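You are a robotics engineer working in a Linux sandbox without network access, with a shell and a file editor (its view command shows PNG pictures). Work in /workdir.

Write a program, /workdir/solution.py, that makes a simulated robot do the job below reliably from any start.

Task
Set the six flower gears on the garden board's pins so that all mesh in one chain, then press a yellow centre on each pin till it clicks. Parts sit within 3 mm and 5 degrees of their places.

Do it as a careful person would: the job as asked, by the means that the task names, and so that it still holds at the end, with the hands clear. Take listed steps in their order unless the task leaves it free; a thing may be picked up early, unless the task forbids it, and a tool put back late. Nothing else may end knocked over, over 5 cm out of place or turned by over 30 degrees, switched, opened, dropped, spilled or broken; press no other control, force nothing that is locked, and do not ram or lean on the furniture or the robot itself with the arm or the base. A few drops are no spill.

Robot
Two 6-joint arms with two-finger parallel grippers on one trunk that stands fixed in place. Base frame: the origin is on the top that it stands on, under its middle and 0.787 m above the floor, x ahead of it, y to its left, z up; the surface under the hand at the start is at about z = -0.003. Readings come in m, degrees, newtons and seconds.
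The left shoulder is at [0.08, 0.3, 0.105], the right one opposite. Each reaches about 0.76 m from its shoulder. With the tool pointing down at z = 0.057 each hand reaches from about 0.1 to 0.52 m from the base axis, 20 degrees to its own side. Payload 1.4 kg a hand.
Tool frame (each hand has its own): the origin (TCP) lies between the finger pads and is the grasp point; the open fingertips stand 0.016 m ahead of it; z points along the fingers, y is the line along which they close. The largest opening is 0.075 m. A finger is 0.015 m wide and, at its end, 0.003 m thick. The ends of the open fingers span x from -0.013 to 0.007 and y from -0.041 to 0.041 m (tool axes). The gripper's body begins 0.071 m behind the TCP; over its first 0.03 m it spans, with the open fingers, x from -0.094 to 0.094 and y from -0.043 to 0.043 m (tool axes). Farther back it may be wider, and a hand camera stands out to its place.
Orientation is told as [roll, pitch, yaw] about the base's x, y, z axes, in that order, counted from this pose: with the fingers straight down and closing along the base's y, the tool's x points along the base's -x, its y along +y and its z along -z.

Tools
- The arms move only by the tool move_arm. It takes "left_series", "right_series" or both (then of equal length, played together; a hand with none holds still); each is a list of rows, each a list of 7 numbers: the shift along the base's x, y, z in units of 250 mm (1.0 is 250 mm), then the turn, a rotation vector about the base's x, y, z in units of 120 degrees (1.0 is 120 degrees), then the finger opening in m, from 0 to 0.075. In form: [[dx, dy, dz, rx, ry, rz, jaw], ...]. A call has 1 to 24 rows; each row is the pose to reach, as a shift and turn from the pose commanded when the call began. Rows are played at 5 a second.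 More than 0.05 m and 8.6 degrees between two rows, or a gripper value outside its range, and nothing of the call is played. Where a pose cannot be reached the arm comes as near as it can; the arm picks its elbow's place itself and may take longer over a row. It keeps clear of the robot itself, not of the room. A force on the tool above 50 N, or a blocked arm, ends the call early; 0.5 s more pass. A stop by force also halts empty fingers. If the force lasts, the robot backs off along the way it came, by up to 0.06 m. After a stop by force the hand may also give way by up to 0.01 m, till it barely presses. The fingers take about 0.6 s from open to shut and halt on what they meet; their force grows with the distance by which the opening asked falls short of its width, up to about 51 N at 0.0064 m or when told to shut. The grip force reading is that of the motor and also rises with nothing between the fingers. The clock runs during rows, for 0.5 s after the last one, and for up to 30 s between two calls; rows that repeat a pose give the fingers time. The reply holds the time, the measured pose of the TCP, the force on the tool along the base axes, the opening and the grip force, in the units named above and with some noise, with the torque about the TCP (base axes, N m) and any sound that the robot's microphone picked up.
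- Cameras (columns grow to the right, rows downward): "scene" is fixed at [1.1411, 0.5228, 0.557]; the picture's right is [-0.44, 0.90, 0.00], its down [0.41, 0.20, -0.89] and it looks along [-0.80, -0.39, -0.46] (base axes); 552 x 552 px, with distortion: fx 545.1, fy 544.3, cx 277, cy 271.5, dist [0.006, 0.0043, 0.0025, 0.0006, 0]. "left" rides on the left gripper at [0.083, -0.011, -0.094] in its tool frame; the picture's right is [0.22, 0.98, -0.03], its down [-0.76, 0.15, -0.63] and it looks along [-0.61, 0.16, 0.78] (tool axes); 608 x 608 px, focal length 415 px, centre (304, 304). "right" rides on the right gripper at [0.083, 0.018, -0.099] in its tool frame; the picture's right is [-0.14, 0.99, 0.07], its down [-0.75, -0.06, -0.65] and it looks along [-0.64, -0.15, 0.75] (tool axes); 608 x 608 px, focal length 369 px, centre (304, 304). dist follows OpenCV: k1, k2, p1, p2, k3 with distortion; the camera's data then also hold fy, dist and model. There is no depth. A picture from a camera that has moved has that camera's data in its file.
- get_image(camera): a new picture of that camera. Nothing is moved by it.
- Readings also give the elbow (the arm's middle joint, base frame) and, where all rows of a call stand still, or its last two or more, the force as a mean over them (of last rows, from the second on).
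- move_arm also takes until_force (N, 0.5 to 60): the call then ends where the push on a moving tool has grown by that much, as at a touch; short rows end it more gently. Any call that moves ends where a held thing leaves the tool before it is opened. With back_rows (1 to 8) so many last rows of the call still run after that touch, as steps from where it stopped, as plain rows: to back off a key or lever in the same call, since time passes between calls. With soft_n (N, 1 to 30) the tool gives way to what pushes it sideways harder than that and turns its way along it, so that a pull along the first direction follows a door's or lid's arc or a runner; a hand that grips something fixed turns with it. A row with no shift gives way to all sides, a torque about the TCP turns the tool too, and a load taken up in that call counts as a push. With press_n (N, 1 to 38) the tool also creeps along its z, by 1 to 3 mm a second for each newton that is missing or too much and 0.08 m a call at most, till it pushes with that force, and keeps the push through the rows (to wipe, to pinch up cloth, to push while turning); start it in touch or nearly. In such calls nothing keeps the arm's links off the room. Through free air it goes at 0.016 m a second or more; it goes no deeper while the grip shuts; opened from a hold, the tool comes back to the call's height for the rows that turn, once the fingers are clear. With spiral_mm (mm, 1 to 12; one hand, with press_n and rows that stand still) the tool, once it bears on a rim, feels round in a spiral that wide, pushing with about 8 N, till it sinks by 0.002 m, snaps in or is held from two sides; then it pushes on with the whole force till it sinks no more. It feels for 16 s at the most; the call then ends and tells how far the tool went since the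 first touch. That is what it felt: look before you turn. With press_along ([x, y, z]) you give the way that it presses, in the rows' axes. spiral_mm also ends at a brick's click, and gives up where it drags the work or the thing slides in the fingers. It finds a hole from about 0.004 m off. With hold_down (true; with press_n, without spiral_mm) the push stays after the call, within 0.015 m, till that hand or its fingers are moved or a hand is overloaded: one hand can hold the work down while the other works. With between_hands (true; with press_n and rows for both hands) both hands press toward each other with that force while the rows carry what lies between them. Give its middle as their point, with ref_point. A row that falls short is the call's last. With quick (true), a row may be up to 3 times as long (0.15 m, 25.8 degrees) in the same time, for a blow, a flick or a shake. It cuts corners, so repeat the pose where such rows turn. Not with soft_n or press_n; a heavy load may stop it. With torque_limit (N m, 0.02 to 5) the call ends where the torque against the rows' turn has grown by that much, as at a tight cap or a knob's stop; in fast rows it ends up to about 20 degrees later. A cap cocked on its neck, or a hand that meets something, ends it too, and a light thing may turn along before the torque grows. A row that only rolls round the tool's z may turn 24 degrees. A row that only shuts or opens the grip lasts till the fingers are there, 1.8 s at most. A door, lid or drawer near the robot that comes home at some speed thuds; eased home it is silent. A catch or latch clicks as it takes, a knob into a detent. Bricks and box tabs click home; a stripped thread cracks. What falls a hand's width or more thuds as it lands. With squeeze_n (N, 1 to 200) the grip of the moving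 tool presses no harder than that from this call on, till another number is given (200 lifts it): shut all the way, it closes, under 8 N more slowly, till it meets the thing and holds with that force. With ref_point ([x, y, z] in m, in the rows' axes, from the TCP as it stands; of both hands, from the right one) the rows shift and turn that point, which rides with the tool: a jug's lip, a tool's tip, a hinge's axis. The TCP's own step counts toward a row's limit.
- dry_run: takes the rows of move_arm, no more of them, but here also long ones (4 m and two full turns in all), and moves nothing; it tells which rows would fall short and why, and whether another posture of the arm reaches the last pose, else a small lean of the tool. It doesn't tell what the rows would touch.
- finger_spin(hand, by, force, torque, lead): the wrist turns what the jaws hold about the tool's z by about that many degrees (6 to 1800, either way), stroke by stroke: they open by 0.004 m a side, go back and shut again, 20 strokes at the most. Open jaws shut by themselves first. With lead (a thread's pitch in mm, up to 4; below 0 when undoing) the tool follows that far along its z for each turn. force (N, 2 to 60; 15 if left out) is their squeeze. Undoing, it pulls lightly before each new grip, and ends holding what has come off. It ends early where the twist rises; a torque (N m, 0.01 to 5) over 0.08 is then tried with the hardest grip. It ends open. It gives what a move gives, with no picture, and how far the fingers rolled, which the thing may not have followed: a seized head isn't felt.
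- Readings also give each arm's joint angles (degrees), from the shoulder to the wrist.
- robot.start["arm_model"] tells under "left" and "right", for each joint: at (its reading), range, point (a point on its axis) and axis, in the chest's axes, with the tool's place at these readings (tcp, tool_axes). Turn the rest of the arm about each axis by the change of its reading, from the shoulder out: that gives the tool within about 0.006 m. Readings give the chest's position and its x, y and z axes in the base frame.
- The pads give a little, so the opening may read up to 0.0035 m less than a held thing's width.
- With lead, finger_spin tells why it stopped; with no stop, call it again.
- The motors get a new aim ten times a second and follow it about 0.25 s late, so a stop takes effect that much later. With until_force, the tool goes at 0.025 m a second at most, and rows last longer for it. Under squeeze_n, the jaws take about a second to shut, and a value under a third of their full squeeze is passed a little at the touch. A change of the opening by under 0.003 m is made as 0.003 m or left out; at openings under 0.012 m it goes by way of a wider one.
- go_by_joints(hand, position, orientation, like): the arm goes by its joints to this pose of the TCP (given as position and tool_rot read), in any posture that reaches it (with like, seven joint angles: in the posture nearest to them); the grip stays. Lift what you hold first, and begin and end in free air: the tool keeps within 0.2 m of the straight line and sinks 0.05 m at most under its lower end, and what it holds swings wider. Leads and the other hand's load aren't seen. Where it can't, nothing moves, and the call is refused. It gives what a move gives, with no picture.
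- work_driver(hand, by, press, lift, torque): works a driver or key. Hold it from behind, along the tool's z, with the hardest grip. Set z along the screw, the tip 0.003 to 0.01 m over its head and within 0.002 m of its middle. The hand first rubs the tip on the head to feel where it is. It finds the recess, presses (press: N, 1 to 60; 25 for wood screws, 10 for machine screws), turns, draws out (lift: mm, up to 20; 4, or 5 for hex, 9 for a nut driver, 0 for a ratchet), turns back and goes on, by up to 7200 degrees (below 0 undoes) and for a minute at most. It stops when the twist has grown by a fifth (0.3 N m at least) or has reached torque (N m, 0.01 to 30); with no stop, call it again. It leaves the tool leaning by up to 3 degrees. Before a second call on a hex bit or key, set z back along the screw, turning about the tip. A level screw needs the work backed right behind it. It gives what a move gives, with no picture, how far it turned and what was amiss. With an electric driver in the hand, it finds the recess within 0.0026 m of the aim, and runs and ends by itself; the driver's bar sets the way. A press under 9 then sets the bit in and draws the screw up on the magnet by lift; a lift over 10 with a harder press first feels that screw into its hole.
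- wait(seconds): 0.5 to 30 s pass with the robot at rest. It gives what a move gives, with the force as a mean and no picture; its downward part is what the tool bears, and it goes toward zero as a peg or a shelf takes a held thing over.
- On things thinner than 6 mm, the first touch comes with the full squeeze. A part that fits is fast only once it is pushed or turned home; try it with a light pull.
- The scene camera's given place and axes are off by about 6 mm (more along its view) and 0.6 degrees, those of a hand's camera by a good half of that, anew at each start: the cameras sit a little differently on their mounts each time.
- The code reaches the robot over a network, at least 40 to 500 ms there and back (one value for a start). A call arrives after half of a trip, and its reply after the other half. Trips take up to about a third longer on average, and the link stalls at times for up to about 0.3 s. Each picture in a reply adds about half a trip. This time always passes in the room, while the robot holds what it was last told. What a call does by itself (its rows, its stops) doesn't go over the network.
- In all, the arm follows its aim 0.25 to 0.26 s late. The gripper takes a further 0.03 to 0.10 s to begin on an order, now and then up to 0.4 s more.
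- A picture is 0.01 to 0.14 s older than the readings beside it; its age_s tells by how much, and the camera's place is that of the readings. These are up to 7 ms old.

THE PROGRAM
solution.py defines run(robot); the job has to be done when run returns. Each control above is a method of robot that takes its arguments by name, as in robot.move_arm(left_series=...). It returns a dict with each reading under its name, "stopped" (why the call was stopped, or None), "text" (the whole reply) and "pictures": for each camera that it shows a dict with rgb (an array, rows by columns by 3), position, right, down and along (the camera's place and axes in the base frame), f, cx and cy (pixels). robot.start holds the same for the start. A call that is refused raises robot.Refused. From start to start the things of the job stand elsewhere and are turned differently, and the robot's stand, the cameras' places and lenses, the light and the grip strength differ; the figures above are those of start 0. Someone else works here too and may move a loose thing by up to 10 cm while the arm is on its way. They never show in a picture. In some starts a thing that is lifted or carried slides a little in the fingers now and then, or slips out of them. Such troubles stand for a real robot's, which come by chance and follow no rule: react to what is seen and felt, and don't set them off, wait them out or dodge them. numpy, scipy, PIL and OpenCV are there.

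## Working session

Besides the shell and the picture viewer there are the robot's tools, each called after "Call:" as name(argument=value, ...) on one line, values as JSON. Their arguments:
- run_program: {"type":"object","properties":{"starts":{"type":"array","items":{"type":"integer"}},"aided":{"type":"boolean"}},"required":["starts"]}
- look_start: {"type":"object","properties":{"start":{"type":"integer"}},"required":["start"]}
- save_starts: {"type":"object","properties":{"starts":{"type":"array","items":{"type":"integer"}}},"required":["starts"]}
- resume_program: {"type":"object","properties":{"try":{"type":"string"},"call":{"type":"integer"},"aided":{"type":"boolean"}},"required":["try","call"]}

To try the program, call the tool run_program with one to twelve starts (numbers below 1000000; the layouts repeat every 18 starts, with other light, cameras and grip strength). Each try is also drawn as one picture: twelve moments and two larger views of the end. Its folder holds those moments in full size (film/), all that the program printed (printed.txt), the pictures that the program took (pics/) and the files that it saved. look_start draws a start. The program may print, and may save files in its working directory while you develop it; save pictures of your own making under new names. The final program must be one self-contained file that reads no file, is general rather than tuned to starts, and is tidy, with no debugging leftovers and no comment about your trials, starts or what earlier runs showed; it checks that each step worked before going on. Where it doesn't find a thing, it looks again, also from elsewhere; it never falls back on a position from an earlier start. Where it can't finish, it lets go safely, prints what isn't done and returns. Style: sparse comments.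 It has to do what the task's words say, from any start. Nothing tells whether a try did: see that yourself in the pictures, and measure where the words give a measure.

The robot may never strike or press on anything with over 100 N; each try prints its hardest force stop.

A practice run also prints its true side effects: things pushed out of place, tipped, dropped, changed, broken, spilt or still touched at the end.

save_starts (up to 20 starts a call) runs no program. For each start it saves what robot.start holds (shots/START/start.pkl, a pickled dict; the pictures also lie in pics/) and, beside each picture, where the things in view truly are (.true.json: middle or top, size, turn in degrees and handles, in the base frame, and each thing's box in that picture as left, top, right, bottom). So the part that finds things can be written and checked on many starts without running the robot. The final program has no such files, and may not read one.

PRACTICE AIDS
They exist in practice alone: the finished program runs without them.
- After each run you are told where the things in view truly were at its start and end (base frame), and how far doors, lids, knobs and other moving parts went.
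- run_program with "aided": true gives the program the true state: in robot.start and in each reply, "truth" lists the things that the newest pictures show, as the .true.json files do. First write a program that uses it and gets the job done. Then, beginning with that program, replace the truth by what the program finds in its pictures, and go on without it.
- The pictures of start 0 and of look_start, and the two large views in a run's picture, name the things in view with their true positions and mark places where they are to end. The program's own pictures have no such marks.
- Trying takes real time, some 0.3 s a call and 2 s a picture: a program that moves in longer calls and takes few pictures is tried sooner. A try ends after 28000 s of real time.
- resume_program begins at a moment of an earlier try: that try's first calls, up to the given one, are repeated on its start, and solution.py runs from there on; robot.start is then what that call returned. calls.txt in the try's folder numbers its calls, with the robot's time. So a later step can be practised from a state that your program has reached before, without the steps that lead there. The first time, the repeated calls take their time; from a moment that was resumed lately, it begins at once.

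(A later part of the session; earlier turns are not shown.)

Call:
run_program(starts=[254,259,260,261,262,263,264,265,266,267,268,269])

```text
start 254: the program ran to its end; ended at 587 s after 317 calls; force stops 0; side effects: none; picture: runs/046_start254/film.png
truly, at the start (base frame, m): garden board middle [0.25, 0.193, 0.026], turned -92.0 degrees; red flower gear middle [0.342, 0.527, 0.018], turned 104.0 degrees; blue flower gear middle [0.323, -0.05, 0.014], turned 125.0 degrees; orange flower gear middle [0.333, -0.199, 0.011], turned -17.0 degrees; white flower gear middle [0.366, 0.439, 0.011], turned 72.0 degrees; pink flower gear middle [0.239, 0.52, 0.011], turned -91.0 degrees; purple flower gear middle [0.217, -0.192, 0.011], turned 94.0 degrees; flower centre middle [0.249, 0.443, 0.009], turned -177.0 degrees; flower centre middle [0.222, 0.661, 0.004], turned 164.0 degrees; flower centre middle [0.177, 0.429, 0.009], turned 136.0 degrees; flower centre middle [0.429, 0.108, 0.004], turned 111.0 degrees; flower centre middle [0.324, -0.122, 0.009], turned 118.0 degrees; flower centre middle [0.182, -0.115, 0.009], turned 96.0 degrees; activity tray middle [0.284, 0.491, 0.001], turned -92.0 degrees; activity tray middle [0.27, -0.142, 0.001], turned -91.0 degrees; purple pyjama top middle [0.397, -0.513, -0.003], its own corners (two of the hem, then the upper outer ends) [[0.14, -0.328, -0.003], [0.136, -0.692, -0.002], [0.521, -0.789, -0.002], [0.527, -0.24, -0.002]], the middle of its top edge [0.621, -0.515, -0.003], 100% lying open
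truly, at the end (base frame, m): garden board middle [0.25, 0.193, 0.026], turned -92.0 degrees; red flower gear middle [0.285, 0.294, 0.039], turned 14.0 degrees; blue flower gear middle [0.24, 0.243, 0.033], turned 120.0 degrees; orange flower gear middle [0.277, 0.2, 0.033], turned 33.0 degrees; white flower gear middle [0.239, 0.164, 0.033], turned -9.0 degrees; pink flower gear middle [0.266, 0.121, 0.033], turned -157.0 degrees; purple flower gear middle [0.212, 0.086, 0.033], turned 131.0 degrees; flower centre middle [0.266, 0.122, 0.054], turned 106.0 degrees; flower centre middle [0.24, 0.243, 0.054], turned 88.0 degrees; flower centre middle [0.277, 0.199, 0.054], turned 114.0 degrees; flower centre middle [0.285, 0.294, 0.054], turned 138.0 degrees; flower centre middle [0.211, 0.086, 0.054], turned 146.0 degrees; flower centre middle [0.239, 0.164, 0.054], turned 155.0 degrees; activity tray middle [0.284, 0.491, 0.001], turned -92.0 degrees; purple pyjama top middle [0.397, -0.513, -0.003], its own corners (two of the hem, then the upper outer ends) [[0.14, -0.328, -0.003], [0.136, -0.692, -0.002], [0.521, -0.789, -0.002], [0.527, -0.24, -0.002]], the middle of its top edge [0.621, -0.515, -0.003], 100% lying open; activity tray middle [0.271, -0.142, 0.001], turned -91.0 degrees

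start 259: the program ran to its end; ended at 697 s after 412 calls; force stops 0; side effects: none; picture: runs/046_start259/film.png
truly, at the start (base frame, m): garden board middle [0.386, 0.062, 0.026], turned 7.0 degrees; red flower gear middle [0.303, 0.47, 0.019], turned -71.0 degrees; blue flower gear middle [0.381, -0.143, 0.013], turned 81.0 degrees; orange flower gear middle [0.416, -0.217, 0.013], turned 10.0 degrees; white flower gear middle [0.315, 0.344, 0.013], turned 12.0 degrees; pink flower gear middle [0.185, 0.432, 0.013], turned -68.0 degrees; purple flower gear middle [0.301, -0.292, 0.013], turned -62.0 degrees; flower centre middle [0.168, 0.37, 0.011], turned -179.0 degrees; flower centre middle [0.265, 0.325, 0.011], turned 119.0 degrees; flower centre middle [0.192, 0.34, 0.011], turned 11.0 degrees; flower centre middle [0.338, -0.208, 0.011], turned -28.0 degrees; flower centre middle [0.325, -0.143, 0.011], turned 149.0 degrees; flower centre middle [0.266, -0.199, 0.011], turned -46.0 degrees; activity tray middle [0.345, -0.233, 0.004], turned -81.0 degrees; seeds tin middle [0.559, 0.398, 0.055], turned 20.0 degrees; activity tray middle [0.254, 0.412, 0.004], turned -82.0 degrees
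truly, at the end (base frame, m): garden board middle [0.386, 0.062, 0.026], turned 7.0 degrees; red flower gear middle [0.292, 0.079, 0.038], turned 159.0 degrees; blue flower gear middle [0.343, 0.046, 0.032], turned 109.0 degrees; orange flower gear middle [0.376, 0.084, 0.032], turned 14.0 degrees; white flower gear middle [0.414, 0.055, 0.032], turned 41.0 degrees; pink flower gear middle [0.447, 0.085, 0.032], turned 173.0 degrees; purple flower gear middle [0.486, 0.041, 0.032], turned -30.0 degrees; flower centre middle [0.414, 0.055, 0.05], turned 53.0 degrees; flower centre middle [0.447, 0.085, 0.05], turned 78.0 degrees; flower centre middle [0.291, 0.079, 0.05], turned 98.0 degrees; flower centre middle [0.342, 0.046, 0.05], turned 2.0 degrees; flower centre middle [0.486, 0.041, 0.05], turned -161.0 degrees; flower centre middle [0.377, 0.084, 0.05], turned -25.0 degrees; activity tray middle [0.258, 0.413, 0.004], turned -82.0 degrees; activity tray middle [0.345, -0.233, 0.004], turned -81.0 degrees; purple pyjama top middle [0.531, -0.584, 0.001], its own corners (two of the hem, then the upper outer ends) [[0.245, -0.446, 0.0], [0.304, -0.806, 0.001], [0.701, -0.834, 0.001], [0.612, -0.292, 0.001]], the middle of its top edge [0.752, -0.548, 0.0], 100% lying open
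Setback: the left hand was stopped: stopped in row 11 (left hand): the held thing left the tool; the commanded pose is now the measured one.
The yellow centre has slipped out of the fingers.
Setback: the right hand was stopped: stopped in row 3 (right hand): the held thing left the tool; the commanded pose is now the measured one.
The yellow centre has slipped out of the fingers.
Setback: the left hand was stopped: stopped in row 21 (left hand): the held thing left the tool; the commanded pose is now the measured one.
The yellow centre has slipped out of the fingers.

start 260: the program ran to its end; ended at 553 s after 331 calls; force stops 0; side effects: none; picture: runs/046_start260/film.png
truly, at the start (base frame, m): garden board middle [0.457, 0.129, 0.025], turned 173.0 degrees; red flower gear middle [0.594, 0.526, 0.019], turned -140.0 degrees; blue flower gear middle [0.471, -0.135, 0.012], turned 23.0 degrees; orange flower gear middle [0.428, -0.244, 0.012], turned -25.0 degrees; white flower gear middle [0.576, 0.432, 0.012], turned 131.0 degrees; pink flower gear middle [0.45, 0.533, 0.012], turned -178.0 degrees; purple flower gear middle [0.307, -0.22, 0.012], turned 86.0 degrees; flower centre middle [0.494, 0.387, 0.011], turned 28.0 degrees; flower centre middle [0.531, 0.362, 0.011], turned -38.0 degrees; flower centre middle [0.474, 0.433, 0.011], turned 155.0 degrees; flower centre middle [0.414, -0.127, 0.011], turned -43.0 degrees; flower centre middle [0.406, -0.072, 0.011], turned 38.0 degrees; flower centre middle [0.317, -0.16, 0.011], turned -140.0 degrees; activity tray middle [0.37, -0.175, 0.004], turned -99.0 degrees; activity tray middle [0.511, 0.458, 0.004], turned -99.0 degrees; shampoo bottle middle [0.224, 0.122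, 0.083], turned -28.0 degrees
truly, at the end (base frame, m): garden board middle [0.457, 0.129, 0.025], turned 173.0 degrees; red flower gear middle [0.547, 0.089, 0.037], turned 175.0 degrees; blue flower gear middle [0.504, 0.135, 0.031], turned 85.0 degrees; orange flower gear middle [0.461, 0.104, 0.031], turned 38.0 degrees; white flower gear middle [0.431, 0.142, 0.031], turned 105.0 degrees; pink flower gear middle [0.39, 0.121, 0.031], turned 119.0 degrees; purple flower gear middle [0.362, 0.173, 0.031], turned 130.0 degrees; flower centre middle [0.362, 0.174, 0.05], turned -10.0 degrees; flower centre middle [0.505, 0.135, 0.05], turned -61.0 degrees; flower centre middle [0.548, 0.089, 0.05], turned 115.0 degrees; flower centre middle [0.461, 0.104, 0.05], turned -19.0 degrees; flower centre middle [0.431, 0.142, 0.05], turned 120.0 degrees; flower centre middle [0.391, 0.12, 0.05], turned -117.0 degrees; purple pyjama top middle [0.436, -0.559, 0.0], its own corners (two of the hem, then the upper outer ends) [[0.216, -0.331, -0.001], [0.147, -0.69, 0.0], [0.509, -0.853, 0.0], [0.613, -0.314, 0.0]], the middle of its top edge [0.656, -0.602, -0.001], 100% lying open; activity tray middle [0.511, 0.458, 0.004], turned -99.0 degrees; shampoo bottle middle [0.224, 0.122, 0.083], turned -28.0 degrees

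start 261: the program ran to its end; ended at 718 s after 340 calls; force stops 0; side effects: none; picture: runs/046_start261/film.png
truly, at the start (base frame, m): garden board middle [0.432, 0.104, 0.027], turned -11.0 degrees; red flower gear middle [0.445, 0.47, 0.02], turned 163.0 degrees; blue flower gear middle [0.311, 0.542, 0.013], turned -59.0 degrees; orange flower gear middle [0.386, -0.223, 0.013], turned -27.0 degrees; white flower gear middle [0.416, 0.363, 0.013], turned -122.0 degrees; pink flower gear middle [0.412, -0.108, 0.013], turned -125.0 degrees; purple flower gear middle [0.293, -0.188, 0.013], turned 150.0 degrees; flower centre middle [0.348, 0.428, 0.011], turned -37.0 degrees; flower centre middle [0.273, 0.409, 0.011], turned 53.0 degrees; flower centre middle [0.269, 0.473, 0.011], turned 30.0 degrees; flower centre middle [0.304, -0.127, 0.011], turned -168.0 degrees; flower centre middle [0.345, -0.149, 0.011], turned 140.0 degrees; flower centre middle [0.334, -0.086, 0.011], turned -123.0 degrees; activity tray middle [0.336, -0.158, 0.004], turned -101.0 degrees; activity tray middle [0.366, 0.461, 0.004], turned -104.0 degrees; purple pyjama top middle [0.456, -0.54, 0.0], its own corners (two of the hem, then the upper outer ends) [[0.202, -0.35, -0.001], [0.191, -0.714, 0.0], [0.574, -0.818, 0.0], [0.591, -0.269, 0.0]], the middle of its top edge [0.68, -0.547, -0.001], 100% lying open
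truly, at the end (base frame, m): garden board middle [0.432, 0.104, 0.027], turned -11.0 degrees; red flower gear middle [0.342, 0.152, 0.04], turned 116.0 degrees; blue flower gear middle [0.383, 0.101, 0.033], turned -85.0 degrees; orange flower gear middle [0.43, 0.13, 0.033], turned 21.0 degrees; white flower gear middle [0.458, 0.088, 0.033], turned -106.0 degrees; pink flower gear middle [0.501, 0.107, 0.033], turned -111.0 degrees; purple flower gear middle [0.526, 0.05, 0.033], turned -172.0 degrees; flower centre middle [0.383, 0.102, 0.053], turned -94.0 degrees; flower centre middle [0.501, 0.107, 0.053], turned -4.0 degrees; flower centre middle [0.458, 0.088, 0.053], turned 19.0 degrees; flower centre middle [0.43, 0.13, 0.053], turned -134.0 degrees; flower centre middle [0.526, 0.05, 0.053], turned 171.0 degrees; flower centre middle [0.342, 0.153, 0.053], turned -107.0 degrees; activity tray middle [0.366, 0.461, 0.004], turned -104.0 degrees; seeds tin middle [0.15, 0.57, 0.054], turned 67.0 degrees; purple pyjama top middle [0.456, -0.54, 0.0], its own corners (two of the hem, then the upper outer ends) [[0.202, -0.35, -0.001], [0.191, -0.714, 0.0], [0.574, -0.818, 0.0], [0.591, -0.269, 0.0]], the middle of its top edge [0.68, -0.547, -0.001], 100% lying open

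start 262: the program ran to its end; ended at 535 s after 320 calls; force stops 0; side effects: none; picture: runs/046_start262/film.png
truly, at the start (base frame, m): garden board middle [0.449, 0.168, 0.023], turned -171.0 degrees; red flower gear middle [0.269, -0.2, 0.016], turned -58.0 degrees; blue flower gear middle [0.381, -0.091, 0.01], turned -3.0 degrees; orange flower gear middle [0.381, -0.206, 0.01], turned 17.0 degrees; white flower gear middle [0.479, 0.328, 0.014], turned 110.0 degrees; pink flower gear middle [0.358, 0.526, 0.01], turned 130.0 degrees; purple flower gear middle [0.482, 0.476, 0.01], turned 85.0 degrees; flower centre middle [0.351, 0.429, 0.008], turned 97.0 degrees; flower centre middle [0.422, 0.389, 0.008], turned -27.0 degrees; flower centre middle [0.299, 0.385, 0.008], turned 116.0 degrees; flower centre middle [0.344, -0.136, 0.008], turned 157.0 degrees; flower centre middle [0.258, -0.127, 0.008], turned 150.0 degrees; flower centre middle [0.253, -0.048, 0.008], turned 160.0 degrees; activity tray middle [0.423, 0.448, 0.0], turned -103.0 degrees; activity tray middle [0.318, -0.164, 0.0], turned -98.0 degrees; purple pyjama top middle [0.381, -0.576, -0.003], its own corners (two of the hem, then the upper outer ends) [[0.156, -0.352, -0.004], [0.094, -0.711, -0.003], [0.46, -0.868, -0.003], [0.553, -0.327, -0.003]], the middle of its top edge [0.602, -0.614, -0.004], 100% lying open
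truly, at the end (base frame, m): garden board middle [0.449, 0.168, 0.023], turned -171.0 degrees; red flower gear middle [0.549, 0.155, 0.036], turned -10.0 degrees; blue flower gear middle [0.494, 0.187, 0.029], turned 63.0 degrees; orange flower gear middle [0.461, 0.145, 0.029], turned 57.0 degrees; white flower gear middle [0.42, 0.174, 0.029], turned 73.0 degrees; pink flower gear middle [0.388, 0.141, 0.029], turned 73.0 degrees; purple flower gear middle [0.345, 0.184, 0.029], turned 42.0 degrees; flower centre middle [0.345, 0.185, 0.049], turned 47.0 degrees; flower centre middle [0.461, 0.145, 0.049], turned -64.0 degrees; flower centre middle [0.494, 0.187, 0.049], turned 111.0 degrees; flower centre middle [0.549, 0.155, 0.049], turned -163.0 degrees; flower centre middle [0.421, 0.173, 0.049], turned -170.0 degrees; flower centre middle [0.388, 0.141, 0.049], turned -131.0 degrees; activity tray middle [0.423, 0.448, 0.0], turned -103.0 degrees; purple pyjama top middle [0.381, -0.576, -0.003], its own corners (two of the hem, then the upper outer ends) [[0.156, -0.352, -0.004], [0.094, -0.711, -0.003], [0.46, -0.868, -0.003], [0.553, -0.327, -0.003]], the middle of its top edge [0.602, -0.614, -0.004], 100% lying open; activity tray middle [0.318, -0.164, 0.0], turned -98.0 degrees

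start 263: the program ran to its end; ended at 568 s after 347 calls; force stops 0; side effects: none; picture: runs/046_start263/film.png
truly, at the start (base frame, m): garden board middle [0.44, -0.002, 0.024], turned -150.0 degrees; red flower gear middle [0.397, 0.347, 0.018], turned -179.0 degrees; blue flower gear middle [0.501, -0.197, 0.019], turned -76.0 degrees; orange flower gear middle [0.473, -0.37, 0.012], turned -10.0 degrees; white flower gear middle [0.393, 0.235, 0.012], turned -21.0 degrees; pink flower gear middle [0.243, 0.371, 0.012], turned 159.0 degrees; purple flower gear middle [0.355, -0.378, 0.012], turned 101.0 degrees; flower centre middle [0.261, 0.255, 0.01], turned 9.0 degrees; flower centre middle [0.471, 0.161, 0.004], turned -78.0 degrees; flower centre middle [0.32, 0.454, 0.004], turned -93.0 degrees; flower centre middle [0.409, -0.265, 0.01], turned 2.0 degrees; flower centre middle [0.396, -0.221, 0.01], turned 101.0 degrees; flower centre middle [0.339, -0.218, 0.01], turned -15.0 degrees; activity tray middle [0.403, -0.32, 0.003], turned -84.0 degrees; activity tray middle [0.334, 0.302, 0.003], turned -84.0 degrees; seeds tin middle [0.593, 0.252, 0.054], turned 116.0 degrees
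truly, at the end (base frame, m): garden board middle [0.44, -0.002, 0.024], turned -150.0 degrees; red flower gear middle [0.541, 0.022, 0.036], turned 125.0 degrees; blue flower gear middle [0.476, 0.033, 0.03], turned -64.0 degrees; orange flower gear middle [0.459, -0.02, 0.03], turned 50.0 degrees; white flower gear middle [0.41, -0.006, 0.03], turned -90.0 degrees; pink flower gear middle [0.39, -0.05, 0.03], turned 63.0 degrees; purple flower gear middle [0.332, -0.024, 0.03], turned 163.0 degrees; flower centre middle [0.41, -0.007, 0.049], turned -25.0 degrees; flower centre middle [0.542, 0.022, 0.049], turned -45.0 degrees; flower centre middle [0.476, 0.033, 0.049], turned -153.0 degrees; flower centre middle [0.332, -0.024, 0.049], turned 47.0 degrees; flower centre middle [0.389, -0.051, 0.049], turned 42.0 degrees; flower centre middle [0.459, -0.02, 0.049], turned -75.0 degrees; activity tray middle [0.334, 0.302, 0.003], turned -84.0 degrees; activity tray middle [0.402, -0.32, 0.003], turned -84.0 degrees; seeds tin middle [0.593, 0.252, 0.054], turned 116.0 degrees

start 264: the program ran to its end; ended at 536 s after 317 calls; force stops 0; side effects: none; picture: runs/046_start264/film.png
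truly, at the start (base frame, m): garden board middle [0.265, 0.125, 0.02], turned -85.0 degrees; red flower gear middle [0.312, 0.499, 0.013], turned -100.0 degrees; blue flower gear middle [0.334, -0.15, 0.007], turned 165.0 degrees; orange flower gear middle [0.36, -0.26, 0.007], turned -8.0 degrees; white flower gear middle [0.337, 0.35, 0.011], turned 72.0 degrees; pink flower gear middle [0.182, 0.496, 0.007], turned 52.0 degrees; purple flower gear middle [0.247, -0.27, 0.007], turned 103.0 degrees; flower centre middle [0.381, 0.598, 0.0], turned -144.0 degrees; flower centre middle [0.225, 0.448, 0.005], turned -19.0 degrees; flower centre middle [0.252, 0.347, 0.005], turned -91.0 degrees; flower centre middle [0.263, -0.162, 0.005], turned -102.0 degrees; flower centre middle [0.387, -0.04, 0.0], turned 26.0 degrees; flower centre middle [0.242, -0.062, 0.0], turned 2.0 degrees; activity tray middle [0.292, -0.214, -0.002], turned -82.0 degrees; activity tray middle [0.255, 0.44, -0.002], turned -85.0 degrees; purple pyjama top middle [0.439, -0.56, -0.006], its own corners (two of the hem, then the upper outer ends) [[0.167, -0.396, -0.007], [0.192, -0.76, -0.005], [0.584, -0.825, -0.006], [0.547, -0.278, -0.006]], the middle of its top edge [0.662, -0.545, -0.007], 100% lying open
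truly, at the end (base frame, m): garden board middle [0.265, 0.125, 0.02], turned -85.0 degrees; red flower gear middle [0.287, 0.223, 0.032], turned -173.0 degrees; blue flower gear middle [0.25, 0.171, 0.026], turned -104.0 degrees; orange flower gear middle [0.289, 0.134, 0.026], turned 52.0 degrees; white flower gear middle [0.258, 0.097, 0.026], turned 23.0 degrees; pink flower gear middle [0.287, 0.061, 0.026], turned -6.0 degrees; purple flower gear middle [0.24, 0.023, 0.026], turned 152.0 degrees; flower centre middle [0.289, 0.134, 0.045], turned 130.0 degrees; flower centre middle [0.258, 0.097, 0.045], turned -105.0 degrees; flower centre middle [0.287, 0.062, 0.045], turned 123.0 degrees; flower centre middle [0.24, 0.023, 0.045], turned -81.0 degrees; flower centre middle [0.25, 0.171, 0.045], turned 31.0 degrees; flower centre middle [0.287, 0.223, 0.045], turned 53.0 degrees; activity tray middle [0.255, 0.44, -0.002], turned -85.0 degrees; purple pyjama top middle [0.439, -0.56, -0.006], its own corners (two of the hem, then the upper outer ends) [[0.167, -0.396, -0.007], [0.192, -0.76, -0.005], [0.584, -0.825, -0.006], [0.547, -0.278, -0.006]], the middle of its top edge [0.662, -0.545, -0.007], 100% lying open; shampoo bottle middle [0.524, 0.58, 0.077], turned 160.0 degrees

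start 265: the program ran to its end; ended at 640 s after 343 calls; force stops 0; side effects: none; picture: runs/046_start265/film.png
truly, at the start (base frame, m): garden board middle [0.358, 0.031, 0.024], turned -162.0 degrees; red flower gear middle [0.356, 0.361, 0.017], turned -89.0 degrees; blue flower gear middle [0.425, -0.165, 0.01], turned -50.0 degrees; orange flower gear middle [0.397, -0.302, 0.01], turned -16.0 degrees; white flower gear middle [0.325, 0.279, 0.01], turned -92.0 degrees; pink flower gear middle [0.264, 0.409, 0.01], turned -117.0 degrees; purple flower gear middle [0.279, -0.296, 0.01], turned 95.0 degrees; flower centre middle [0.315, 0.53, 0.004], turned 34.0 degrees; flower centre middle [0.398, 0.282, 0.008], turned -93.0 degrees; flower centre middle [0.249, 0.317, 0.008], turned -27.0 degrees; flower centre middle [0.276, -0.203, 0.008], turned 97.0 degrees; flower centre middle [0.321, -0.17, 0.008], turned -34.0 degrees; flower centre middle [0.273, -0.148, 0.008], turned 105.0 degrees; activity tray middle [0.333, -0.245, 0.001], turned -90.0 degrees; activity tray middle [0.318, 0.36, 0.001], turned -86.0 degrees; purple pyjama top middle [0.463, -0.606, -0.003], its own corners (two of the hem, then the upper outer ends) [[0.204, -0.423, -0.003], [0.203, -0.788, -0.002], [0.59, -0.88, -0.002], [0.591, -0.331, -0.002]], the middle of its top edge [0.687, -0.606, -0.003], 100% lying open
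truly, at the end (base frame, m): garden board middle [0.358, 0.031, 0.024], turned -162.0 degrees; red flower gear middle [0.462, 0.034, 0.037], turned -44.0 degrees; blue flower gear middle [0.4, 0.058, 0.031], turned -40.0 degrees; orange flower gear middle [0.373, 0.009, 0.031], turned 9.0 degrees; white flower gear middle [0.328, 0.032, 0.031], turned 168.0 degrees; pink flower gear middle [0.298, -0.006, 0.031], turned 150.0 degrees; purple flower gear middle [0.248, 0.031, 0.031], turned 151.0 degrees; flower centre middle [0.462, 0.034, 0.051], turned -40.0 degrees; flower centre middle [0.4, 0.058, 0.051], turned -119.0 degrees; flower centre middle [0.327, 0.032, 0.051], turned -83.0 degrees; flower centre middle [0.298, -0.007, 0.051], turned 131.0 degrees; flower centre middle [0.247, 0.031, 0.051], turned -1.0 degrees; flower centre middle [0.373, 0.009, 0.051], turned 62.0 degrees; activity tray middle [0.318, 0.36, 0.001], turned -86.0 degrees; activity tray middle [0.332, -0.245, 0.001], turned -90.0 degrees; purple pyjama top middle [0.463, -0.606, -0.003], its own corners (two of the hem, then the upper outer ends) [[0.204, -0.423, -0.003], [0.203, -0.788, -0.002], [0.59, -0.88, -0.002], [0.591, -0.331, -0.002]], the middle of its top edge [0.687, -0.606, -0.003], 100% lying open

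start 266: the program ran to its end; ended at 601 s after 362 calls; force stops 0; side effects: none; picture: runs/046_start266/film.png
truly, at the start (base frame, m): garden board middle [0.479, 0.185, 0.028], turned 161.0 degrees; red flower gear middle [0.557, 0.56, 0.021], turned 172.0 degrees; blue flower gear middle [0.427, 0.587, 0.014], turned -107.0 degrees; orange flower gear middle [0.356, -0.212, 0.014], turned -42.0 degrees; white flower gear middle [0.526, 0.442, 0.014], turned 8.0 degrees; pink flower gear middle [0.405, -0.107, 0.014], turned -38.0 degrees; purple flower gear middle [0.253, -0.156, 0.014], turned 69.0 degrees; flower centre middle [0.583, 0.647, 0.007], turned -117.0 degrees; flower centre middle [0.504, 0.601, 0.012], turned 39.0 degrees; flower centre middle [0.491, 0.475, 0.012], turned -38.0 degrees; flower centre middle [0.371, 0.031, 0.007], turned 114.0 degrees; flower centre middle [0.305, -0.047, 0.012], turned 67.0 degrees; flower centre middle [0.318, 0.044, 0.007], turned 94.0 degrees; activity tray middle [0.323, -0.133, 0.004], turned -116.0 degrees; purple pyjama top middle [0.369, -0.499, 0.001], its own corners (two of the hem, then the upper outer ends) [[0.164, -0.257, 0.0], [0.072, -0.61, 0.002], [0.422, -0.797, 0.001], [0.562, -0.266, 0.001]], the middle of its top edge [0.586, -0.556, 0.0], 100% lying open; activity tray middle [0.502, 0.513, 0.004], turned -109.0 degrees
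truly, at the end (base frame, m): garden board middle [0.479, 0.185, 0.028], turned 161.0 degrees; red flower gear middle [0.557, 0.127, 0.042], turned 149.0 degrees; blue flower gear middle [0.526, 0.181, 0.035], turned -159.0 degrees; orange flower gear middle [0.477, 0.16, 0.035], turned -21.0 degrees; white flower gear middle [0.457, 0.203, 0.035], turned -17.0 degrees; pink flower gear middle [0.413, 0.191, 0.035], turned -73.0 degrees; purple flower gear middle [0.397, 0.249, 0.035], turned 131.0 degrees; flower centre middle [0.558, 0.127, 0.055], turned 142.0 degrees; flower centre middle [0.397, 0.249, 0.055], turned -9.0 degrees; flower centre middle [0.457, 0.203, 0.055], turned -73.0 degrees; flower centre middle [0.478, 0.16, 0.055], turned 141.0 degrees; flower centre middle [0.413, 0.191, 0.055], turned 108.0 degrees; flower centre middle [0.526, 0.181, 0.055], turned 118.0 degrees; purple pyjama top middle [0.369, -0.499, 0.001], its own corners (two of the hem, then the upper outer ends) [[0.164, -0.257, 0.0], [0.072, -0.61, 0.002], [0.422, -0.797, 0.001], [0.562, -0.266, 0.001]], the middle of its top edge [0.586, -0.556, 0.0], 100% lying open; activity tray middle [0.502, 0.513, 0.004], turned -109.0 degrees; activity tray middle [0.323, -0.133, 0.004], turned -116.0 degrees
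Setback: something beside the pink gear is in the fingers' way.
Setback: the left hand can't reach [0.576 0.656 0.014].

start 267: the program ran to its end; ended at 526 s after 337 calls; force stops 0; side effects: none; picture: runs/046_start267/film.png
truly, at the start (base frame, m): garden board middle [0.482, 0.242, 0.023], turned -8.0 degrees; red flower gear middle [0.537, 0.66, 0.015], turned 26.0 degrees; blue flower gear middle [0.425, -0.009, 0.009], turned 42.0 degrees; orange flower gear middle [0.432, -0.115, 0.009], turned 153.0 degrees; white flower gear middle [0.548, 0.522, 0.009], turned -124.0 degrees; pink flower gear middle [0.427, 0.667, 0.009], turned -179.0 degrees; purple flower gear middle [0.333, -0.096, 0.009], turned -63.0 degrees; flower centre middle [0.46, 0.56, 0.006], turned 59.0 degrees; flower centre middle [0.481, 0.587, 0.006], turned -114.0 degrees; flower centre middle [0.531, 0.421, 0.002], turned 165.0 degrees; flower centre middle [0.281, -0.005, 0.006], turned -139.0 degrees; flower centre middle [0.506, 0.07, 0.002], turned -81.0 degrees; flower centre middle [0.298, 0.043, 0.006], turned -126.0 degrees; purple pyjama top middle [0.443, -0.461, -0.005], its own corners (two of the hem, then the upper outer ends) [[0.215, -0.241, -0.006], [0.158, -0.601, -0.004], [0.525, -0.752, -0.005], [0.611, -0.21, -0.005]], the middle of its top edge [0.664, -0.497, -0.006], 100% lying open; activity tray middle [0.373, -0.067, -0.001], turned -99.0 degrees; activity tray middle [0.488, 0.593, -0.001], turned -97.0 degrees
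truly, at the end (base frame, m): garden board middle [0.482, 0.242, 0.023], turned -8.0 degrees; red flower gear middle [0.394, 0.283, 0.037], turned -17.0 degrees; blue flower gear middle [0.435, 0.237, 0.03], turned 99.0 degrees; orange flower gear middle [0.479, 0.266, 0.03], turned -155.0 degrees; white flower gear middle [0.507, 0.228, 0.03], turned -147.0 degrees; pink flower gear middle [0.547, 0.249, 0.03], turned 121.0 degrees; purple flower gear middle [0.574, 0.195, 0.03], turned -15.0 degrees; flower centre middle [0.507, 0.228, 0.051], turned 21.0 degrees; flower centre middle [0.479, 0.266, 0.051], turned -152.0 degrees; flower centre middle [0.394, 0.283, 0.051], turned 142.0 degrees; flower centre middle [0.574, 0.196, 0.051], turned -100.0 degrees; flower centre middle [0.435, 0.237, 0.051], turned -58.0 degrees; flower centre middle [0.547, 0.248, 0.051], turned -85.0 degrees; purple pyjama top middle [0.443, -0.461, -0.005], its own corners (two of the hem, then the upper outer ends) [[0.215, -0.241, -0.006], [0.158, -0.601, -0.004], [0.525, -0.752, -0.005], [0.611, -0.21, -0.005]], the middle of its top edge [0.664, -0.497, -0.006], 100% lying open; activity tray middle [0.488, 0.593, -0.001], turned -97.0 degrees

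start 268: the program ran to its end; ended at 647 s after 351 calls; force stops 0; side effects: none; picture: runs/046_start268/film.png
truly, at the start (base frame, m): garden board middle [0.397, 0.096, 0.027], turned -7.0 degrees; red flower gear middle [0.32, 0.405, 0.02], turned 111.0 degrees; blue flower gear middle [0.2, 0.393, 0.014], turned 79.0 degrees; orange flower gear middle [0.466, -0.316, 0.014], turned 136.0 degrees; white flower gear middle [0.365, 0.544, 0.008], turned 131.0 degrees; pink flower gear middle [0.429, -0.205, 0.014], turned 175.0 degrees; purple flower gear middle [0.367, -0.339, 0.014], turned 33.0 degrees; flower centre middle [0.335, 0.31, 0.012], turned 154.0 degrees; flower centre middle [0.289, 0.238, 0.006], turned -55.0 degrees; flower centre middle [0.269, 0.334, 0.012], turned 97.0 degrees; flower centre middle [0.308, -0.157, 0.006], turned -116.0 degrees; flower centre middle [0.539, -0.277, 0.006], turned -147.0 degrees; flower centre middle [0.372, -0.192, 0.012], turned 5.0 degrees; activity tray middle [0.396, -0.285, 0.004], turned -79.0 degrees; seeds tin middle [0.512, 0.398, 0.055], turned -50.0 degrees; activity tray middle [0.269, 0.366, 0.004], turned -76.0 degrees
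truly, at the end (base frame, m): garden board middle [0.396, 0.096, 0.027], turned -7.0 degrees; red flower gear middle [0.296, 0.141, 0.04], turned 106.0 degrees; blue flower gear middle [0.343, 0.09, 0.034], turned 13.0 degrees; orange flower gear middle [0.392, 0.123, 0.034], turned -142.0 degrees; white flower gear middle [0.425, 0.08, 0.034], turned 104.0 degrees; pink flower gear middle [0.469, 0.104, 0.034], turned -159.0 degrees; purple flower gear middle [0.501, 0.045, 0.034], turned 78.0 degrees; flower centre middle [0.392, 0.123, 0.054], turned 117.0 degrees; flower centre middle [0.296, 0.141, 0.054], turned -19.0 degrees; flower centre middle [0.47, 0.105, 0.054], turned 60.0 degrees; flower centre middle [0.425, 0.081, 0.054], turned -92.0 degrees; flower centre middle [0.343, 0.09, 0.054], turned -87.0 degrees; flower centre middle [0.501, 0.045, 0.054], turned -63.0 degrees; activity tray middle [0.269, 0.366, 0.004], turned -76.0 degrees; seeds tin middle [0.512, 0.398, 0.055], turned -50.0 degrees; activity tray middle [0.396, -0.285, 0.004], turned -79.0 degrees
Setback: the yellow centre isn't where it was.

start 269: the program ran to its end; ended at 575 s after 340 calls; force stops 0; side effects: none; picture: runs/046_start269/film.png
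truly, at the start (base frame, m): garden board middle [0.377, 0.067, 0.021], turned 16.0 degrees; red flower gear middle [0.315, 0.42, 0.014], turned 145.0 degrees; blue flower gear middle [0.376, -0.146, 0.011], turned 115.0 degrees; orange flower gear middle [0.389, -0.297, 0.007], turned -10.0 degrees; white flower gear middle [0.36, 0.312, 0.007], turned -54.0 degrees; pink flower gear middle [0.209, 0.471, 0.011], turned -146.0 degrees; purple flower gear middle [0.274, -0.304, 0.007], turned 101.0 degrees; flower centre middle [0.244, 0.343, 0.005], turned -15.0 degrees; flower centre middle [0.211, 0.311, 0.005], turned -176.0 degrees; flower centre middle [0.293, 0.326, 0.005], turned -133.0 degrees; flower centre middle [0.26, -0.207, 0.005], turned -70.0 degrees; flower centre middle [0.287, -0.168, 0.005], turned -3.0 degrees; flower centre middle [0.242, -0.172, 0.005], turned -142.0 degrees; activity tray middle [0.321, -0.248, -0.002], turned -84.0 degrees; activity tray middle [0.269, 0.383, -0.002], turned -83.0 degrees; purple pyjama top middle [0.485, -0.589, -0.006], its own corners (two of the hem, then the upper outer ends) [[0.206, -0.436, -0.006], [0.246, -0.799, -0.005], [0.641, -0.848, -0.005], [0.581, -0.303, -0.005]], the middle of its top edge [0.707, -0.565, -0.006], 100% lying open
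truly, at the end (base frame, m): garden board middle [0.377, 0.067, 0.021], turned 16.0 degrees; red flower gear middle [0.272, 0.068, 0.034], turned 87.0 degrees; blue flower gear middle [0.333, 0.041, 0.028], turned 140.0 degrees; orange flower gear middle [0.363, 0.089, 0.028], turned 35.0 degrees; white flower gear middle [0.408, 0.064, 0.028], turned -102.0 degrees; pink flower gear middle [0.438, 0.102, 0.028], turned 130.0 degrees; purple flower gear middle [0.488, 0.061, 0.028], turned 149.0 degrees; flower centre middle [0.439, 0.102, 0.048], turned -76.0 degrees; flower centre middle [0.363, 0.089, 0.048], turned 92.0 degrees; flower centre middle [0.489, 0.061, 0.048], turned -157.0 degrees; flower centre middle [0.272, 0.069, 0.048], turned -26.0 degrees; flower centre middle [0.333, 0.041, 0.048], turned 12.0 degrees; flower centre middle [0.408, 0.064, 0.048], turned -111.0 degrees; activity tray middle [0.269, 0.383, -0.002], turned -83.0 degrees; activity tray middle [0.321, -0.248, -0.002], turned -84.0 degrees; purple pyjama top middle [0.485, -0.589, -0.006], its own corners (two of the hem, then the upper outer ends) [[0.206, -0.436, -0.006], [0.246, -0.799, -0.005], [0.641, -0.848, -0.005], [0.581, -0.303, -0.005]], the middle of its top edge [0.707, -0.565, -0.006], 100% lying open
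```

```bash
cd /workdir && cmp solution.py final_v6.py && echo same && python3 -m py_compile solution.py && wc -l solution.py && grep -nE 'dbg|traceback|pickle|truth|open\(' solution.py; grep -n '#' solution.py | head -60
```

```text
same
2144 solution.py
27:# ---------------------------------------------------------------- geometry
132:    # Joint offsets (degrees), sag (degrees per N m), the foot's shift and tilt, and the gripper's seat on the wrist.
199:# ---------------------------------------------------------------- pictures
299:# ---------------------------------------------------------------- the gripper in its own camera
342:# ---------------------------------------------------------------- the board
344:# Sizes are those of a set whose gears have a module of 5 mm; the set's scale is measured.
688:# ---------------------------------------------------------------- gears and centres
700:# The tilts at which a fallen centre comes to rest, and by how much one grip tips it back.
984:                # The chamfer round the open end is a strong edge too, but the colour goes on beyond it.
1016:            # On a ground as yellow as the centre, only edges tell the two apart.
1032:# ---------------------------------------------------------------- the arms
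1264:# ---------------------------------------------------------------- what is on the table
1509:            # Only changes from sight to sight count sideways, so a board that was moved makes one outlier.
1511:            # In its first posture a tool lies within a few millimetres of where it is read.
1667:# ---------------------------------------------------------------- the job
1673:# From this lean of the tool on, its camera sees a held part too nearly edge-on to line it up well with a pin.
1714:    # planning
1756:        # An upside-down centre can be tipped either way about the line along which the fingers close.
1839:    # looking
1867:        # A centre's outline between the fingers tells neither its distance nor its tilt.
1931:    # handling
```

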